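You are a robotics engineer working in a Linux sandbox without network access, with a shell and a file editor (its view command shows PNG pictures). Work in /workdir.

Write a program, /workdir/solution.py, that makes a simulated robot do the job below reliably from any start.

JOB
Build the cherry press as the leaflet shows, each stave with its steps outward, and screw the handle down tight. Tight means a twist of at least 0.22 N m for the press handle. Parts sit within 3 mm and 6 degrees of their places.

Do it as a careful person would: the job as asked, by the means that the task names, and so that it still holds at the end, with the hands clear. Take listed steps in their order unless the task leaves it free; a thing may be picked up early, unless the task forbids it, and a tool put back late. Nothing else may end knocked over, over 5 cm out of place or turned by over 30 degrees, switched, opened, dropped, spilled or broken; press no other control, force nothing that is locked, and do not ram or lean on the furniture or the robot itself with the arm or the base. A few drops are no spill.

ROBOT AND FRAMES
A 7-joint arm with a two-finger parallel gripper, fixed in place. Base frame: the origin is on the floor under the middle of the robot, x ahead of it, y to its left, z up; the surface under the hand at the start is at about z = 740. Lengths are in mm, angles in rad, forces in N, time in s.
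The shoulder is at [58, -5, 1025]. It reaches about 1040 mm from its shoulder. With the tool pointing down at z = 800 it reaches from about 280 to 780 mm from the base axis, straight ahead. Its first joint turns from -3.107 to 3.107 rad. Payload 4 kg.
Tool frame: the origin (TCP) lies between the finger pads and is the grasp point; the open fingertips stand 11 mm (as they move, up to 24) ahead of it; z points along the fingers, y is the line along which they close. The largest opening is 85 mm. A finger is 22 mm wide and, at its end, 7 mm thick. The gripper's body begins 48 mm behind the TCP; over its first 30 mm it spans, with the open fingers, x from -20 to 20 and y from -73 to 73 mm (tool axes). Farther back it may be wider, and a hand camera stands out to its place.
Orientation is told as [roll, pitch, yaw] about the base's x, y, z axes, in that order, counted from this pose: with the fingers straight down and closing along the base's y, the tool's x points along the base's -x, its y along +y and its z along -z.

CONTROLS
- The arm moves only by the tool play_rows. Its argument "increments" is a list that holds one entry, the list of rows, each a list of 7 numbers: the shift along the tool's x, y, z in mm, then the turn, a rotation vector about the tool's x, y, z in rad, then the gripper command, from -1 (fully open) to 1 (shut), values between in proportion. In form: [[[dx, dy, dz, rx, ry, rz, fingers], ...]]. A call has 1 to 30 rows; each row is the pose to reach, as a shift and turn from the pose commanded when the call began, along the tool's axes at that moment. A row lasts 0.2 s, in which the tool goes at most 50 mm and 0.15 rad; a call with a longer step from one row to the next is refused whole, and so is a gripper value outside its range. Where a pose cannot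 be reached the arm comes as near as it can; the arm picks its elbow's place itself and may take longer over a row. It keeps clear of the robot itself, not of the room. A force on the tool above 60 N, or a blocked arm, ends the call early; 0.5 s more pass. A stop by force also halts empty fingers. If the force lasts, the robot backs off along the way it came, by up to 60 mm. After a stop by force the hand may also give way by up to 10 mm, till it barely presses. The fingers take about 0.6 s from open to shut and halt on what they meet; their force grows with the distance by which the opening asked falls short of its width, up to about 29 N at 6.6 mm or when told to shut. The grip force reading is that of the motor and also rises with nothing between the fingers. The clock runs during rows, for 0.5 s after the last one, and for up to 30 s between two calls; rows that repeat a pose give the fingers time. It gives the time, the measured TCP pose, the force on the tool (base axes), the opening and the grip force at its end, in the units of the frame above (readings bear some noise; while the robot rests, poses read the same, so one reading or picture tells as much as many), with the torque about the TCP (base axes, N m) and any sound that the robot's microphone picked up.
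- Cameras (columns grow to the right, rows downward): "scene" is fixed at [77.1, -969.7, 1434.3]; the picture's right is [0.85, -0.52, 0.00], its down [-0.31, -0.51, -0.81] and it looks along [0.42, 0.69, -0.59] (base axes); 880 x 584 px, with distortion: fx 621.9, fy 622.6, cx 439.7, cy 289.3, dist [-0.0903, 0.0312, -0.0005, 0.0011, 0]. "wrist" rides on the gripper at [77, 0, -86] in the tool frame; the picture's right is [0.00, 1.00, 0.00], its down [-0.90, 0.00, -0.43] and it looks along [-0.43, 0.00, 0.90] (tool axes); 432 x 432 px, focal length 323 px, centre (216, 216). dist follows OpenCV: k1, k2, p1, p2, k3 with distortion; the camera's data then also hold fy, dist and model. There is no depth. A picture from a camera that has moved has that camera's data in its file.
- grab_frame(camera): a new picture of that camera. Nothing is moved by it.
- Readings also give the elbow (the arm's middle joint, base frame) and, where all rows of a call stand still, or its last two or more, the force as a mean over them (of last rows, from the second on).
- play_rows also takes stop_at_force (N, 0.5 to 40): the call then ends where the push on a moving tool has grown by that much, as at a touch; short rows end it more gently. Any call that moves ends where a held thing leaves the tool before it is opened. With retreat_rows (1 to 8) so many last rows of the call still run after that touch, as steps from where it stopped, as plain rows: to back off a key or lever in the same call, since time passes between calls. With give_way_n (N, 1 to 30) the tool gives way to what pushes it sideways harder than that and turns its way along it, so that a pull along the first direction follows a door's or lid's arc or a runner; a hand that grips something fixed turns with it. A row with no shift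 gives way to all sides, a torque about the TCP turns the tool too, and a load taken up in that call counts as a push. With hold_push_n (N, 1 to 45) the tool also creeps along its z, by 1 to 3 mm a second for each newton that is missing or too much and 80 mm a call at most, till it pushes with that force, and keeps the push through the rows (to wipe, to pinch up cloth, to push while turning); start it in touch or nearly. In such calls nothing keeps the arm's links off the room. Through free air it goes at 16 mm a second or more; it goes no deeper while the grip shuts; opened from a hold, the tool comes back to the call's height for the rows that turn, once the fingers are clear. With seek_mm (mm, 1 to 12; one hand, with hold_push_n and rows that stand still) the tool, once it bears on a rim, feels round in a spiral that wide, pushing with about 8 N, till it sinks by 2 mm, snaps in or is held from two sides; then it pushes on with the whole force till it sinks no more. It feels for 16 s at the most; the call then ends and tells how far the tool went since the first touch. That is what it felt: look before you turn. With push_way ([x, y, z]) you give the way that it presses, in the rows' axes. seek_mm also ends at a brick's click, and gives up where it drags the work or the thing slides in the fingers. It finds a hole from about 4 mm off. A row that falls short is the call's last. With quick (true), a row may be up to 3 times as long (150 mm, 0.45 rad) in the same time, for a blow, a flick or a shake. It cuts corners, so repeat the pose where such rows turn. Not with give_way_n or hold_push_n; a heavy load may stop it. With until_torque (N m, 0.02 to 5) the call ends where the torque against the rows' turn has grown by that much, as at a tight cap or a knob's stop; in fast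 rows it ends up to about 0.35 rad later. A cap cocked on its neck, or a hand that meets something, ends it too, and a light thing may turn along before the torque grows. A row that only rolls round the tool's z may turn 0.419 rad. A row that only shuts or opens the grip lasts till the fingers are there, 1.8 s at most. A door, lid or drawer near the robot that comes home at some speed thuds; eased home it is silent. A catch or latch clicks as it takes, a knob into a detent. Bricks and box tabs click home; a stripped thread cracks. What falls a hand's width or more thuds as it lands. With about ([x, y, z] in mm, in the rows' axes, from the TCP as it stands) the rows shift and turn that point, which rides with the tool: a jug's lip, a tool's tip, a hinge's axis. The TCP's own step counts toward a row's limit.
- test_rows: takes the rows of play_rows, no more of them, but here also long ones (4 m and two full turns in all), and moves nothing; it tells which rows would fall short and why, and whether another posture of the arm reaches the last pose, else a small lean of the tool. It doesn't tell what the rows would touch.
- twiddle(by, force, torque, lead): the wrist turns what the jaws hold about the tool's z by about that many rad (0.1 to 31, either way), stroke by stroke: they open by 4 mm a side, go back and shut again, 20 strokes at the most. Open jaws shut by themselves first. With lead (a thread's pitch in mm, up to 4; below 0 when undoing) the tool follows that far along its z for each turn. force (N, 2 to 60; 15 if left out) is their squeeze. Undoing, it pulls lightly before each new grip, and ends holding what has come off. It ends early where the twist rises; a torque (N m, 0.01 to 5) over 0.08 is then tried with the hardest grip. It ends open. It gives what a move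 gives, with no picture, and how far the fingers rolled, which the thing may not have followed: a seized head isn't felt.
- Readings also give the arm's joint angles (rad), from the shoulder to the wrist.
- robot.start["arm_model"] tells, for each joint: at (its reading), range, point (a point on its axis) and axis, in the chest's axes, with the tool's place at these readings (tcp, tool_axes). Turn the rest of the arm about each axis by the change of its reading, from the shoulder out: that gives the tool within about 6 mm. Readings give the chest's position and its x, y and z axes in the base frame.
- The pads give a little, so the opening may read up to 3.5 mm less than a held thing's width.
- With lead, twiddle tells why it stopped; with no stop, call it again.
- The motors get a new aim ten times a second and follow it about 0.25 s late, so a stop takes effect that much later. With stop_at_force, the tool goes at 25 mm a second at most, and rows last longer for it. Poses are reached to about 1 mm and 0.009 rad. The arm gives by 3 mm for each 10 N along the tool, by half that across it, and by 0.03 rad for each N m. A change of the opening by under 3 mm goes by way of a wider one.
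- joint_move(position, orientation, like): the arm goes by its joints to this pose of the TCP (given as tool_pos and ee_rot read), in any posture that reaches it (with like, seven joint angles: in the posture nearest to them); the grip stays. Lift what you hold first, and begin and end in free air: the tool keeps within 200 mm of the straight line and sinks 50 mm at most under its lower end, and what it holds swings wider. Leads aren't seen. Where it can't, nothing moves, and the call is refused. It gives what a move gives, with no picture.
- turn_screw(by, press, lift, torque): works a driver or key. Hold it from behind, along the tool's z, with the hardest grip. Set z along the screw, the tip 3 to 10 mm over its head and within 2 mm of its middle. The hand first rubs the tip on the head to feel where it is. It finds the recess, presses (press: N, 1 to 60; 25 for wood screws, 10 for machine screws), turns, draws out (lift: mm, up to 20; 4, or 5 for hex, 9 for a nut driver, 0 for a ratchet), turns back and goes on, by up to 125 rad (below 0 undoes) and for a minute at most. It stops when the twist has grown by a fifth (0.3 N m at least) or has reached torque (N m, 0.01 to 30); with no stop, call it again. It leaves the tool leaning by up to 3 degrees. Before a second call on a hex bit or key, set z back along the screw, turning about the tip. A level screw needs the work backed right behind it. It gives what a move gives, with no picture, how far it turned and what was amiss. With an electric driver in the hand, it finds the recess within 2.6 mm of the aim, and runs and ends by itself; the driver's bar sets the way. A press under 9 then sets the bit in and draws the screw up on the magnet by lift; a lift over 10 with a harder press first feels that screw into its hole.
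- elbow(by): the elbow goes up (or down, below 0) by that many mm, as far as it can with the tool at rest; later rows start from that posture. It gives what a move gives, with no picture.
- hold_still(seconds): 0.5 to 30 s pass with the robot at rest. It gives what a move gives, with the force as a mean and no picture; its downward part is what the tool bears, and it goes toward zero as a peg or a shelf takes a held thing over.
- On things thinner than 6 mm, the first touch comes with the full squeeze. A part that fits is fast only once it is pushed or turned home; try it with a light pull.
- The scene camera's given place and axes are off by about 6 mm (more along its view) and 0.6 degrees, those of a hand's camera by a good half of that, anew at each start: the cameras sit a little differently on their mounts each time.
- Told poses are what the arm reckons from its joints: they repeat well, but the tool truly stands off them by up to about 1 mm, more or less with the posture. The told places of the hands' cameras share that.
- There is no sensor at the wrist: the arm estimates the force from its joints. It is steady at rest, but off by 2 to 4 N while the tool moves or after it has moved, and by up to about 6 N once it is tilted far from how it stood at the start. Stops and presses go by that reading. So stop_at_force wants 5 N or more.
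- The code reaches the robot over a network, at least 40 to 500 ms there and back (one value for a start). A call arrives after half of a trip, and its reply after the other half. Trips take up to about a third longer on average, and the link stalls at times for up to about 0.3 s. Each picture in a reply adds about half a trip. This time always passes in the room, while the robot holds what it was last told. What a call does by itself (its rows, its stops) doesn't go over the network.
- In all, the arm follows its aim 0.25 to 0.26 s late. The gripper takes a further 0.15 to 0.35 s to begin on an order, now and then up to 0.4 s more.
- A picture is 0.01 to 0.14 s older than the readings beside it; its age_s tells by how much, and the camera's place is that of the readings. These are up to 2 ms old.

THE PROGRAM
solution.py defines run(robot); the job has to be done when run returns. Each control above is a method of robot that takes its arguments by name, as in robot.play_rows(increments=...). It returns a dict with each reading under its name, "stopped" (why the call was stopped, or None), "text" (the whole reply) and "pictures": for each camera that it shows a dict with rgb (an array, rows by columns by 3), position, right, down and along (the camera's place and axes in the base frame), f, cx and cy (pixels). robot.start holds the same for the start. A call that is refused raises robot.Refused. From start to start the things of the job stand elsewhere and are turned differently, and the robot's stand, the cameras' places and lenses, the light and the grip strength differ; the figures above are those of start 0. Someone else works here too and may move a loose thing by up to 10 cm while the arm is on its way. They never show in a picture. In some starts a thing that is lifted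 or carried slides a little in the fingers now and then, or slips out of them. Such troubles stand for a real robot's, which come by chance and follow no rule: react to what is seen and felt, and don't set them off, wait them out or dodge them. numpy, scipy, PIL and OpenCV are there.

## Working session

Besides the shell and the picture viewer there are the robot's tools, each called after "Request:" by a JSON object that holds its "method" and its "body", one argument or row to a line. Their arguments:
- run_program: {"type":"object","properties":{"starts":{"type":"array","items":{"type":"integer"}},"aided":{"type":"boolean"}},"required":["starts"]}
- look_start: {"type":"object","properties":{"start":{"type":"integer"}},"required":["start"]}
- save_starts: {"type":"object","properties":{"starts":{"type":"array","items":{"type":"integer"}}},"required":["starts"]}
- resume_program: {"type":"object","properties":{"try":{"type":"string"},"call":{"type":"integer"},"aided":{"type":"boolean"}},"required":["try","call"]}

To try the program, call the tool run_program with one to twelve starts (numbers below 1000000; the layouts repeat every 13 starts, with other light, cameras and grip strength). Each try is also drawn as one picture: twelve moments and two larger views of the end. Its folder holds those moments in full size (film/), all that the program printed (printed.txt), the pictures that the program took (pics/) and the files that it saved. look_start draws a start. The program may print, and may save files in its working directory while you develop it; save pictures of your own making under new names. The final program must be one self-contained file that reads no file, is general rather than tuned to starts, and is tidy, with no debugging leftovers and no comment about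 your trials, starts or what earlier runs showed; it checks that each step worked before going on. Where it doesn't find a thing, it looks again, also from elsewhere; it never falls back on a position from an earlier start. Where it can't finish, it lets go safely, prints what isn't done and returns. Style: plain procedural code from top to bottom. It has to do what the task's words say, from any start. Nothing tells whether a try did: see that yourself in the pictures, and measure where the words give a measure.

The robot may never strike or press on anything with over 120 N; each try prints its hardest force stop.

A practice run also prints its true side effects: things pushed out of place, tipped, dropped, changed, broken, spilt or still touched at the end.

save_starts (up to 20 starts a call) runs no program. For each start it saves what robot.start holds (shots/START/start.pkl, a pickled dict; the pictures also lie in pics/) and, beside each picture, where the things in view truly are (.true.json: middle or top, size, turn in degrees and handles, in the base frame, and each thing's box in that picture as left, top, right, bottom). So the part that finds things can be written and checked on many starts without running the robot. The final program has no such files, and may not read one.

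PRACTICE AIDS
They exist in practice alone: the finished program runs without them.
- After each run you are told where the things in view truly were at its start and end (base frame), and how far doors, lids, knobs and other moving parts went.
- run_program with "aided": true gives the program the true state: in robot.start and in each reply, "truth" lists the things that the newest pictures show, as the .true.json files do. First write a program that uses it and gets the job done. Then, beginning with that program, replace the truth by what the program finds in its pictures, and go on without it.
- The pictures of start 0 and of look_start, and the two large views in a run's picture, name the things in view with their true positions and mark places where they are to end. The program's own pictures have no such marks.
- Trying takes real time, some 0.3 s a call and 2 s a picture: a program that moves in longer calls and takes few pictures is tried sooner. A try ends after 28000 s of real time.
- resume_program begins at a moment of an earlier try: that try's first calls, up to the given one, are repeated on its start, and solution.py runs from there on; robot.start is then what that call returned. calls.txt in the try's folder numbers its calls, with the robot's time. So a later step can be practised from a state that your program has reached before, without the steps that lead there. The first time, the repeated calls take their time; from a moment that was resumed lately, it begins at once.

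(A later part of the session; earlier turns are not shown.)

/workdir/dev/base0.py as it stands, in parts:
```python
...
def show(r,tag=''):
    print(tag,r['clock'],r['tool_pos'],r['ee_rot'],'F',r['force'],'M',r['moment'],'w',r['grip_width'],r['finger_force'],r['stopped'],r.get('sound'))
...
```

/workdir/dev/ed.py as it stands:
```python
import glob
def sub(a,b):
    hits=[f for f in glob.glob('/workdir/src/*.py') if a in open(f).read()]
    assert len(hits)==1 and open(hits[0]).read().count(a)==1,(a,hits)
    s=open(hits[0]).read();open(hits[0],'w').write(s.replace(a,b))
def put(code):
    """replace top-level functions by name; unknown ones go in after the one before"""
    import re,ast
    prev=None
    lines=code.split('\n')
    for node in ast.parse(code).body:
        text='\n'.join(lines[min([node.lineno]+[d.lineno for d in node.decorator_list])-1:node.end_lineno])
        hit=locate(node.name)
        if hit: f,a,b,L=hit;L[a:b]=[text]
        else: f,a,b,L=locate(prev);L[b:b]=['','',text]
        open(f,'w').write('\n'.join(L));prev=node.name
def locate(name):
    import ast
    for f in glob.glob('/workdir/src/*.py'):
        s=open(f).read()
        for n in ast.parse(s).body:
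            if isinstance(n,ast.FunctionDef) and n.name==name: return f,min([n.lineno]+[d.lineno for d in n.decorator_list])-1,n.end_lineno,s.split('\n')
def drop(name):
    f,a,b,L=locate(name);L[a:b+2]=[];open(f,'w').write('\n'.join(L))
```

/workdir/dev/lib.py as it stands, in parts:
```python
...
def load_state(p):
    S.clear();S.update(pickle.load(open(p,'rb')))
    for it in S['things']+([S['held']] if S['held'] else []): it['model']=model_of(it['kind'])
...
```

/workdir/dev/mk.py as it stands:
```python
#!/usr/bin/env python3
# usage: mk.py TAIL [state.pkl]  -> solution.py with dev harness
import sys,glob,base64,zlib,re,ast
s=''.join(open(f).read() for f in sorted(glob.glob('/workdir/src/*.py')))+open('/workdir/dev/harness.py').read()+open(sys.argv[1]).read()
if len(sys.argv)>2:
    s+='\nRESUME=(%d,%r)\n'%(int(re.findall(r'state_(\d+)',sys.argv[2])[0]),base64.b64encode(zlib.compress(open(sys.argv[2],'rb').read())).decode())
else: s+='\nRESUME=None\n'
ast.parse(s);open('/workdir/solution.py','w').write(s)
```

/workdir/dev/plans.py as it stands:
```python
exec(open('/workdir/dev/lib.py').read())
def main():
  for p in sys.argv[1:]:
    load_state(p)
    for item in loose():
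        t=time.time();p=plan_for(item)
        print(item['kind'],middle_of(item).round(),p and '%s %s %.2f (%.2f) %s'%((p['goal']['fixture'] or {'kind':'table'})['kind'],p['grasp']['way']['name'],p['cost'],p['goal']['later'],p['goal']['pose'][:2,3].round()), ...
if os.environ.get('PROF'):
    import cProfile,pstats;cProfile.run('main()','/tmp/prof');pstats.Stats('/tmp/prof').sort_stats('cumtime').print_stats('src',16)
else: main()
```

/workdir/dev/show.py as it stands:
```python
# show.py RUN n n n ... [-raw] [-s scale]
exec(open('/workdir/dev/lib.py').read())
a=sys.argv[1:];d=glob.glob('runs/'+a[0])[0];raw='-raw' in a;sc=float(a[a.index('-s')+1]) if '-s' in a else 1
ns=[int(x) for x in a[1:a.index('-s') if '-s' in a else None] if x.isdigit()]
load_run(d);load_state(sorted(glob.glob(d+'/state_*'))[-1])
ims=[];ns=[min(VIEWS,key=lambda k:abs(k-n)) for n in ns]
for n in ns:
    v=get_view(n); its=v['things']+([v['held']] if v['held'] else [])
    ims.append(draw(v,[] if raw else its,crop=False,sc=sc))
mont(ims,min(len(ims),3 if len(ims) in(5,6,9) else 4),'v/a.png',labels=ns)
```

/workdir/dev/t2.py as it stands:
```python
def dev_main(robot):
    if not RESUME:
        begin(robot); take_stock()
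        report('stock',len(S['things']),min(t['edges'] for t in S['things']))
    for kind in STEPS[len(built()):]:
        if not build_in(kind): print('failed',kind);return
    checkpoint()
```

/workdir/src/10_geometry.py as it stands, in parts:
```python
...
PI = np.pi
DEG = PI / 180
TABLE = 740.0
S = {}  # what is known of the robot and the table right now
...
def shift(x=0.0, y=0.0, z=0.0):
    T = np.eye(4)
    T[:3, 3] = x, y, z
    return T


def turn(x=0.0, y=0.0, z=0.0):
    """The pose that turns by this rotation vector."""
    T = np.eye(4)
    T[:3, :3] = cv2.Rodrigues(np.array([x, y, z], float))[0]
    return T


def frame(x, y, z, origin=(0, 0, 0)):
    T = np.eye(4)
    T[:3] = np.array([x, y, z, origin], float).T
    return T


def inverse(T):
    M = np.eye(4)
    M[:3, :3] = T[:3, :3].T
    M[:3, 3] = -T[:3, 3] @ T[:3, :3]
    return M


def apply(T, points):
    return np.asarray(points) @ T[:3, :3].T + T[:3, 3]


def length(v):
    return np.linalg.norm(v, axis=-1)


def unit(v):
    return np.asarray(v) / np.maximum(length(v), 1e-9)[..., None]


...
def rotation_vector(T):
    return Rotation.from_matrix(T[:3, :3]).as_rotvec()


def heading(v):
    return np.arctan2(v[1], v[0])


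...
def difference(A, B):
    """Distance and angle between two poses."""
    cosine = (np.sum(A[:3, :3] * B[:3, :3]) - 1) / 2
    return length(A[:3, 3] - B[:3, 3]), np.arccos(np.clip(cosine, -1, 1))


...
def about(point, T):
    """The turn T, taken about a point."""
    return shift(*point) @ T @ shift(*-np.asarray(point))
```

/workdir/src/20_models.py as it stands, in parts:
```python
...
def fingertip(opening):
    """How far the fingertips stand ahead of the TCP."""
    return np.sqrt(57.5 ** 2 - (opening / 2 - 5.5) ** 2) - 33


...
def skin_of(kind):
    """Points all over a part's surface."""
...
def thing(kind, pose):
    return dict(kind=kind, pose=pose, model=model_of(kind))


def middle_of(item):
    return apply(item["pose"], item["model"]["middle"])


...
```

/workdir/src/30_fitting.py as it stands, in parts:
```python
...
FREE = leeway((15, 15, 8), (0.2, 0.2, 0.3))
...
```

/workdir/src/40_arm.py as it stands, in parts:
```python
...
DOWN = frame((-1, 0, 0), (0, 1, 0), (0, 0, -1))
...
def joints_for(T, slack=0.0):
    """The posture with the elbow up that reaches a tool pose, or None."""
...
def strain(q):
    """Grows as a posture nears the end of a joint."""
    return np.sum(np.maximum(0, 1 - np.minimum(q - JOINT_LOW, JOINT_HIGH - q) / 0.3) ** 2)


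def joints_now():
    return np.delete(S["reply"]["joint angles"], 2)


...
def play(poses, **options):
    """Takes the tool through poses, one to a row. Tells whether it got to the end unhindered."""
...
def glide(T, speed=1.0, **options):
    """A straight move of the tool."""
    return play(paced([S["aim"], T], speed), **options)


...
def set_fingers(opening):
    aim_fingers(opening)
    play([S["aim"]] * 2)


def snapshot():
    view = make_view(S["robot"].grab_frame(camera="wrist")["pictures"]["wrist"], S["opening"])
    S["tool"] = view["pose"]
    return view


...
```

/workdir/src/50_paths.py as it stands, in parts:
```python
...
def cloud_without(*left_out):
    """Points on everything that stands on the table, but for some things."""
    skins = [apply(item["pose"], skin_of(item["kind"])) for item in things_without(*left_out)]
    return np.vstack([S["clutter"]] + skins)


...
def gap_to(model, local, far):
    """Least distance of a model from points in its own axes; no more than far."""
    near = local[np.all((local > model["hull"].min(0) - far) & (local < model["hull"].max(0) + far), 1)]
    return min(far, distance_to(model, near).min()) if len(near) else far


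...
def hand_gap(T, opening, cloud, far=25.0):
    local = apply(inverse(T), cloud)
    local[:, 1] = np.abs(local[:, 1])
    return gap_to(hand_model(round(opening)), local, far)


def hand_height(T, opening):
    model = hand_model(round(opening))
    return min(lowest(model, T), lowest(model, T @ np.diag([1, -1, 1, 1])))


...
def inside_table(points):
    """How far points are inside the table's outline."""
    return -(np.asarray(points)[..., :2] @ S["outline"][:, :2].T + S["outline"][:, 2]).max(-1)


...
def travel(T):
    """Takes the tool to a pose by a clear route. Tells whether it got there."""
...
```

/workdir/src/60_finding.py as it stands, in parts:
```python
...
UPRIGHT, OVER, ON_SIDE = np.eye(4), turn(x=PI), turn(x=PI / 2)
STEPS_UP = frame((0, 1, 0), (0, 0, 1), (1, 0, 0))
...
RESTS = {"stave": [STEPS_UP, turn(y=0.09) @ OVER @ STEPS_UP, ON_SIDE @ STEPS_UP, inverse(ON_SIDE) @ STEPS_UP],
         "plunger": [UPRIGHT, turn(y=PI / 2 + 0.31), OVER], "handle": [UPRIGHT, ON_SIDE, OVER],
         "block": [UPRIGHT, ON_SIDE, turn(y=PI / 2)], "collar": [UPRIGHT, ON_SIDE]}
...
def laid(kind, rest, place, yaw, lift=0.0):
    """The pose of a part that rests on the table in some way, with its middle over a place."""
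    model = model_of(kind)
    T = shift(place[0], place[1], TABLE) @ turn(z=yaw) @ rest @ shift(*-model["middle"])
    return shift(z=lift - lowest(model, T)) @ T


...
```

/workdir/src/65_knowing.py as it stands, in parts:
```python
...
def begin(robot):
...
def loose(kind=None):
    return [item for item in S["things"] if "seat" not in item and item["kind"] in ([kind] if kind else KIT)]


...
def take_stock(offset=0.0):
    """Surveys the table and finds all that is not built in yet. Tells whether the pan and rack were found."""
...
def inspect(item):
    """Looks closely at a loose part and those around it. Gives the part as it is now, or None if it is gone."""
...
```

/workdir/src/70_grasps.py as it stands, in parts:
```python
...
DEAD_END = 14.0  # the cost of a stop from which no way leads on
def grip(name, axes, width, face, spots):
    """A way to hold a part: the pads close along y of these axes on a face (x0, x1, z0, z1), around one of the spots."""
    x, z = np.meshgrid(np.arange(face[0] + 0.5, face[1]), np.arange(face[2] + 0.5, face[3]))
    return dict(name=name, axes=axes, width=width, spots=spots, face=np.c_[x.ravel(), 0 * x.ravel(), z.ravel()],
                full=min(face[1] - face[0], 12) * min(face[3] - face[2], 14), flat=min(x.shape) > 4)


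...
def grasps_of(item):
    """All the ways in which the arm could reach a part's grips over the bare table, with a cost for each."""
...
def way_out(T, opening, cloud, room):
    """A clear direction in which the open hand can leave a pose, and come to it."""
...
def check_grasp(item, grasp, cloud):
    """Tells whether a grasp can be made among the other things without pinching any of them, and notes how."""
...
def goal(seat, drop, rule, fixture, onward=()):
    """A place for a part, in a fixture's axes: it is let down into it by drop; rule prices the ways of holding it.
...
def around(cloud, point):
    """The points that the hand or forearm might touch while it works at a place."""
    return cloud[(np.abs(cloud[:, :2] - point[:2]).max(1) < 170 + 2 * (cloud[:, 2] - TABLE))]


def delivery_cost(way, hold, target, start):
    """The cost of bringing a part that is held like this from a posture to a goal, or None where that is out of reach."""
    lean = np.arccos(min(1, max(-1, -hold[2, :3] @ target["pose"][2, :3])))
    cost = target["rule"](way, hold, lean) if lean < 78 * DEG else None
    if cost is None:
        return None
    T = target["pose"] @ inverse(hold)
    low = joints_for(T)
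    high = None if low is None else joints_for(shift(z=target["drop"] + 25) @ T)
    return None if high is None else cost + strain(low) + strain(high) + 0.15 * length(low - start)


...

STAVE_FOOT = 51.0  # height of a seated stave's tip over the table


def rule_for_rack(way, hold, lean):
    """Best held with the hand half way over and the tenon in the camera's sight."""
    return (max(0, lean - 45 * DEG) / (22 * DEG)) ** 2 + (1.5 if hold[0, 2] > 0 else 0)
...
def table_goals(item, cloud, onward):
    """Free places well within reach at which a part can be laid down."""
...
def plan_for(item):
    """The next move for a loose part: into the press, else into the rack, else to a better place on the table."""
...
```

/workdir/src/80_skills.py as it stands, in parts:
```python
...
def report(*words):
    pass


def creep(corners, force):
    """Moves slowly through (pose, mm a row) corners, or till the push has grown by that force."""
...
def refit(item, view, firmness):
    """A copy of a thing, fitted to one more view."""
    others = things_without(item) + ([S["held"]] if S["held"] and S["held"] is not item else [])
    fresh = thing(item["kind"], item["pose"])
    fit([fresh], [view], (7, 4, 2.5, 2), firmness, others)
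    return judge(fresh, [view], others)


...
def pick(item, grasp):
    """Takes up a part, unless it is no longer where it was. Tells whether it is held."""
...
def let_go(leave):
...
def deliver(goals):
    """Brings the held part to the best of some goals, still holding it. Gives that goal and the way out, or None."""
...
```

```bash
cd /workdir
cat > src/75_pushes.py <<'EOF'

# ---------------------------------------------------------------- pushing a part that cannot be gripped

def pushed(item, point, way, far):
    """The poses that a part goes through on the table as a point of it is pushed along, 5 mm apart."""
    poses, middle = [item["pose"]], middle_of(item)
    for k in range(far // 5):
        arm = (point + 5 * k * way - middle) * (1, 1, 0)
        spin = np.cross(arm, 5 * way)[2] / ((0.55 * item["model"]["radius"]) ** 2 + arm @ arm)
        step = shift(*5 * way) @ about(point + 5 * k * way, turn(z=spin))
        poses.append(step @ poses[-1])
        middle = apply(step, middle)
    return [pose for pose in poses if difference(pose, poses[0])[1] < 62 * DEG]


def push_start(point, way, far, cloud, own):
    """A pose of the shut hand, just behind a point of a part, from which it can push that far, and its cost."""
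    outward = heading(point - S["shoulder"])
    for lean, yaw in itertools.product((0, 20, 32, 44, 54), (outward, heading(way), outward + PI / 2, outward - PI / 2)):
        for back in (14, 20, 27, 36):
            T = shift(*point - back * way) @ turn(z=outward) @ turn(y=-lean * DEG) @ turn(z=yaw - outward + PI) @ DOWN
            T = T @ shift(z=-fingertip(0))
            T = shift(z=3.5 - hand_height(T, 0)) @ T
            if hand_gap(T, 0, own, 5) < 2.5:
                continue
            line = [shift(*way * step) @ T for step in np.arange(0, far + 10, 8)]
            if all(joints_for(P) is not None and hand_gap(P, 0, cloud, 5) > 1.5 for P in line):
                entry = way_out(T, 0, np.vstack([cloud, own]), 1.5)
                if entry is not None:
                    return dict(tool=T, entry=entry, cost=(lean / 50) ** 2)
            break
    return None


def plan_push(item):
    """The push that leaves a part easiest to grip."""
    middle, own = middle_of(item), apply(item["pose"], skin_of(item["kind"]))
    cloud, firm = around(cloud_without(item), middle), around(cloud_without(*loose()), middle)
    options = []
    for angle, share in itertools.product(range(0, 360, 30), (0.12, 0.3, 0.5, 0.7, 0.88)):
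        way, aside = turn(z=angle * DEG)[:3, :2].T
        lane = own[np.abs(own @ aside - (own @ aside).min() - share * np.ptp(own @ aside)) < 8]
        point = lane[np.argsort(lane @ way)[:8]].mean(0)
        poses = pushed(item, point, way, 70)
        gaps = np.array([[gap_to(item["model"], apply(inverse(pose), points), 20) for points in (firm, cloud)]
                         for pose in poses])
        jammed = np.logical_or.accumulate(gaps < np.minimum(gaps[0], 0) - 1.5)
        for count in {min(len(poses) - 1, most) for most in (4, 8, 14)}:
            place = apply(poses[count], item["model"]["middle"])
            if not jammed[count, 0] and inside_table(place) > min(45, inside_table(middle)):
                cost = 3 * jammed[count, 1] - gaps[count, 1] / 15 + ((length((place - S["shoulder"])[:2]) - 560) / 130) ** 2
                options.append((cost, point, way, 5 * count, poses[count]))
    best, checks = dict(cost=99), 0
    for cost, point, way, far, pose in sorted(options, key=lambda option: option[0]):
        start = cost < best["cost"] and checks < 60 and push_start(point, way, far, cloud, own)
        if start:
            checks += 1
            later = thing(item["kind"], pose)
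            usable = (grasp for grasp in grasps_of(later) if check_grasp(later, grasp, cloud))
            cost += start["cost"] + DEAD_END / (1 + len(list(itertools.islice(usable, 8)))) - DEAD_END / 9
            if cost < best["cost"]:
                best = dict(start, cost=cost, way=way, far=far, pose=pose)
    return best if "way" in best else None


def nudge(item):
    """Pushes a part along the table with the shut fingers."""
    push = plan_push(item)
    report("push", push and (push["cost"], push["way"], push["far"]))
    if push is None:
        return
    T = push["tool"]
    set_fingers(0)
    if travel(shift(*45 * push["entry"]) @ T):
        if creep([(shift(*8 * push["entry"]) @ T, 5), (T, 3)], 8):
            if creep([(shift(*(push["far"] + 5) * push["way"]) @ T, 5)], 10):
                item["pose"] = push["pose"]
            glide(shift(*-4 * push["way"]) @ S["aim"], 0.3)
        glide(shift(*45 * unit(push["entry"] + (0, 0, 1))) @ S["aim"], 0.4)
    set_fingers(60)

EOF
cat >> src/80_skills.py <<'EOF'

def screw_down(handle):
    """Turns the handle, held on the spindle's tip, by half turns till it is tight. Tells whether it is."""
    creep([(shift(z=-4) @ S["aim"], 2)], 8)
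    axis, height = S["pan"]["pose"][:3, 3], S["tool"][2, 3]
    lowest_grip, idle, tight = height - (THREAD_START - HANDLE_FOOT), [S["reply"]["moment"][2]], False
    for _ in range(20):
        angle = np.clip(joints_now()[5] + 2, 1.2, 4.5)
        angles = np.linspace(0, angle, int(angle / (0.13 if height > lowest_grip + 1.6 else 0.07)) + 2)[1:]
        free = play([shift(z=-a * LEAD) @ about(axis, turn(z=-a)) @ S["aim"] for a in angles], until_torque=0.5)
        report("turn", free, S["tool"][:3, 3], S["reply"]["force"], S["reply"]["moment"][2], S["opening"])
        for _ in range(0 if free and S["reply"]["moment"][2] - np.median(idle) < 0.4 else 16):
            tight = S["reply"]["moment"][2] - np.median(idle) > TWIST
            if tight:
                break
            play([about(axis, turn(z=-0.04)) @ S["aim"]] * 2)
            report("twist", S["reply"]["moment"][2], np.median(idle), S["opening"])
        play([S["tool"]])
        set_fingers(52)
        height = max(lowest_grip, height - angle * LEAD)
        T = shift(axis[0], axis[1], height) @ turn(z=heading(-S["tool"][:, 0])) @ DOWN
        glide(shift(z=34) @ T, 0.5)
        if tight:
            break
        idle.append(S["reply"]["moment"][2])
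        play([shift(z=34) @ T @ turn(z=-a) for a in np.linspace(0, PI, 10)])
        idle.append(S["reply"]["moment"][2])
        if not creep([(T @ turn(z=-PI), 5)], 10):
            glide(shift(z=34) @ S["aim"], 0.5)
            break
        set_fingers(0)
    handle["pose"] = shift(axis[0], axis[1], TABLE + HANDLE_FOOT) @ turn(z=heading(S["tool"][:, 0]))
    S["things"].append(handle)
    S["held"] = None
    glide(shift(z=25) @ S["aim"], 0.5)
    return tight

EOF
cat > src/90_main.py <<'EOF'

# ---------------------------------------------------------------- the job

STEPS = ["stave"] * 8 + ["wide hoop", "narrow hoop", "plunger", "block", "block", "collar", "handle"]


def checkpoint():
    pass


def choose(kind):
    """The loose part of a kind that is best taken next: one already on its way, else a high one that can be gripped."""
    def rank(item):
        cloud = around(cloud_without(item), middle_of(item))
        free = any(check_grasp(item, grasp, cloud) and grasp["entry"]["cost"] < 2.5 for grasp in grasps_of(item))
        return (30 * item.get("failures", 0) - 100 * item.get("moved", False) - 45 * free - middle_of(item)[2]
                + 200 * max(0, 0.65 - item["edges"]))
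    return min(loose(kind), key=rank, default=None)


def set_aside():
    """Lays the held part down on the table."""
    item = S["held"]
    item["pose"] = S["tool"] @ S["in hand"]
    goals = table_goals(item, cloud_without(), ())
    target, leave = deliver(goals)
    if target is None and S["held"]:
        attitude = frame(*item["pose"][:3, :3].T)
        places = [apply(target["pose"], item["model"]["middle"]) for target in goals[::12]]
        target, leave = deliver([goal(laid(item["kind"], attitude, place, yaw * DEG, lift), 0, rule_for_table, None)
                                 for place in places for yaw in range(0, 360, 45) for lift in (0, 8)])
    if S["held"]:
        if target is None:
            creep([(shift(z=TABLE - S["tool"][2, 3]) @ S["aim"], 5)], 8)
        let_go(leave or dict(opening=S["opening"] + 12, way=np.array([0, 0, 1.0])))


def find_dropped(item):
    """Looks for a part that has left the hand, first on the table under it."""
    place = apply(S["tool"] @ S["in hand"], item["model"]["middle"])
    item.update(pose=laid(item["kind"], RESTS.get(item["kind"], [UPRIGHT])[0], place, 0), edges=0.65, moved=True)
    S["things"].append(item)
    set_fingers(60)


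def advance(item):
    """Makes one move with a loose part. Tells whether that put it into the press."""
    plan = plan_for(item)
    report("plan", item, plan and ((plan["goal"]["fixture"] or {}).get("kind"), plan["grasp"]["way"]["name"], plan["cost"]))
    item["failures"] = item.get("failures", 0) + 1
    if plan is None:
        nudge(item)
        return False
    target, leave = deliver(plan["goals"]) if pick(item, plan["grasp"]) else (None, None)
    if target is None:
        if S["held"]:
            set_aside()
        if all(item is not other for other in S["things"]):
            find_dropped(item)
        return False
    if item["kind"] == "handle" and target["fixture"]:
        checkpoint()
        S["tight"] = screw_down(item)
        item["seat"] = inverse(S["pan"]["pose"]) @ item["pose"]
        return True
    let_go(leave)
    item.update(moved=True, sure=target["fixture"] is S["rack"])
    if target["fixture"]:
        item["pose"] = target["fixture"]["pose"] @ target["seat"]
    if target["fixture"] is S["pan"]:
        fresh = refit(item, snapshot(), FREE)
        report("left", fresh, middle_of(fresh) - middle_of(item), rotation_vector(inverse(item["pose"]) @ fresh["pose"]) / DEG)
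        item["seat"] = target["seat"]
    return "seat" in item


def build_in(kind):
    """Gets one part of a kind into the press. Tells whether that worked."""
    surveys = [0.17, 0.08, 0.25]
    for _ in range(14):
        checkpoint()
        item = choose(kind)
        if item is None or item.get("failures", 0) > 6:
            if not surveys:
                break
            take_stock(surveys.pop(0))
        elif (item.pop("sure", False) or inspect(item)) and advance(item):
            return True
    return False


def run(robot):
    begin(robot)
    take_stock()
    for kind in STEPS:
        build_in(kind)
EOF
python3 - <<'EOF'
exec(open('dev/ed.py').read())
sub('''seated stave's tip over the table
''','''seated stave's tip over the table
THREAD_START, HANDLE_FOOT = 203.5, 194.0  # heights of the handle's underside before and after screwing
LEAD = 1.5 / (2 * PI)  # of the spindle, mm a radian
TWIST = 0.55  # N m; above the 0.22 asked for by more than the reading's noise
''')
sub('''    return None if high is None else cost + strain(low)''','''    if way["name"] == "hub" and target["fixture"] and high is not None:
        cost += max(0, 1 - low[5])  # the wrist needs room to turn
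    return None if high is None else cost + strain(low)''')
EOF
cat > /tmp/a.py <<'EOF'
exec(open('/workdir/dev/lib.py').read())
load_state('runs/007_start0/state_0046.pkl')
t=time.time();print(middle_of(choose('stave')),time.time()-t)
it=loose('stave')[0]
for place,yaw in (((880,-250),1.3),((860,300),2.0),((900,-200),1.2)):
    it['pose']=laid('stave',STEPS_UP,place,yaw);t=time.time()
    print(plan_for(it) is not None);p=plan_push(it);print(p and (p['cost'],p['way'],p['far'],p['tool'][:3,2],heading(p['pose'][:,2])),time.time()-t)
EOF
python3 /tmp/a.py; dev/mk.py dev/t2.py
```

```text
[466.02 166.38 763.24] 0.41304445266723633
False
None 1.2360951900482178
False
(np.float64(2.292955040633771), array([-0.87, -0.5 ,  0.  ]), 70, array([ 0.49,  0.19, -0.85]), np.float64(2.553738292702178)) 0.4272439479827881
False
None 1.9603502750396729
```

```bash
cd /workdir && dev/mk.py dev/t2.py && tail -12 solution.py | cut -c1-120 && cat > dev/sum.py <<'EOF'
# one-line-per-event digest of run logs
import sys,glob,re
for d in [x for a in sys.argv[1:] for x in sorted(glob.glob('/workdir/runs/'+a),key=lambda p:int(p.split('start')[1]))]:
    L=open(d+'/log.txt').read().split('\n');out=[]
    for l in L:
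        w=l.split()
        if len(w)<2: continue
        if w[1]=='plan':
            m=re.search(r'\((\w+) (\w+) ([\d.e-]+)\)$',l);out.append(w[0]+':'+w[2][:2]+('>'+{'None':'T','rack':'R','pan':'P'}[m[1]] if m else '>none'))
        elif w[1]=='left': out[-1]+='+'
        elif w[1] in('push','slid','bad','stock','lost','redo'): out.append('['+' '.join(w[1:3])+']')
        elif w[1]=='down':
            z=float(re.search(r'\[(.*?)\]',l)[1].split()[2])
            if z>2: out.append('[hi%.0f]'%z)
    print(d.split('/')[-1],'L%d'%(int(d.split('start')[1])%13),' '.join(out))
EOF
```

```text
        checkpoint()
        pickle.dump(D['views'], open('views.pkl', 'wb')); pickle.dump(D['calls'], open('calls.pkl', 'wb'))
        print('calls', D['n'], 'real %.0f cpu %.0f' % (time.time() - D['t0'], time.process_time()))
def dev_main(robot):
    if not RESUME:
        begin(robot); take_stock()
        report('stock',len(S['things']),min(t['edges'] for t in S['things']))
    for kind in STEPS[len(built()):]:
        if not build_in(kind): print('failed',kind);return
    checkpoint()

RESUME=None
```

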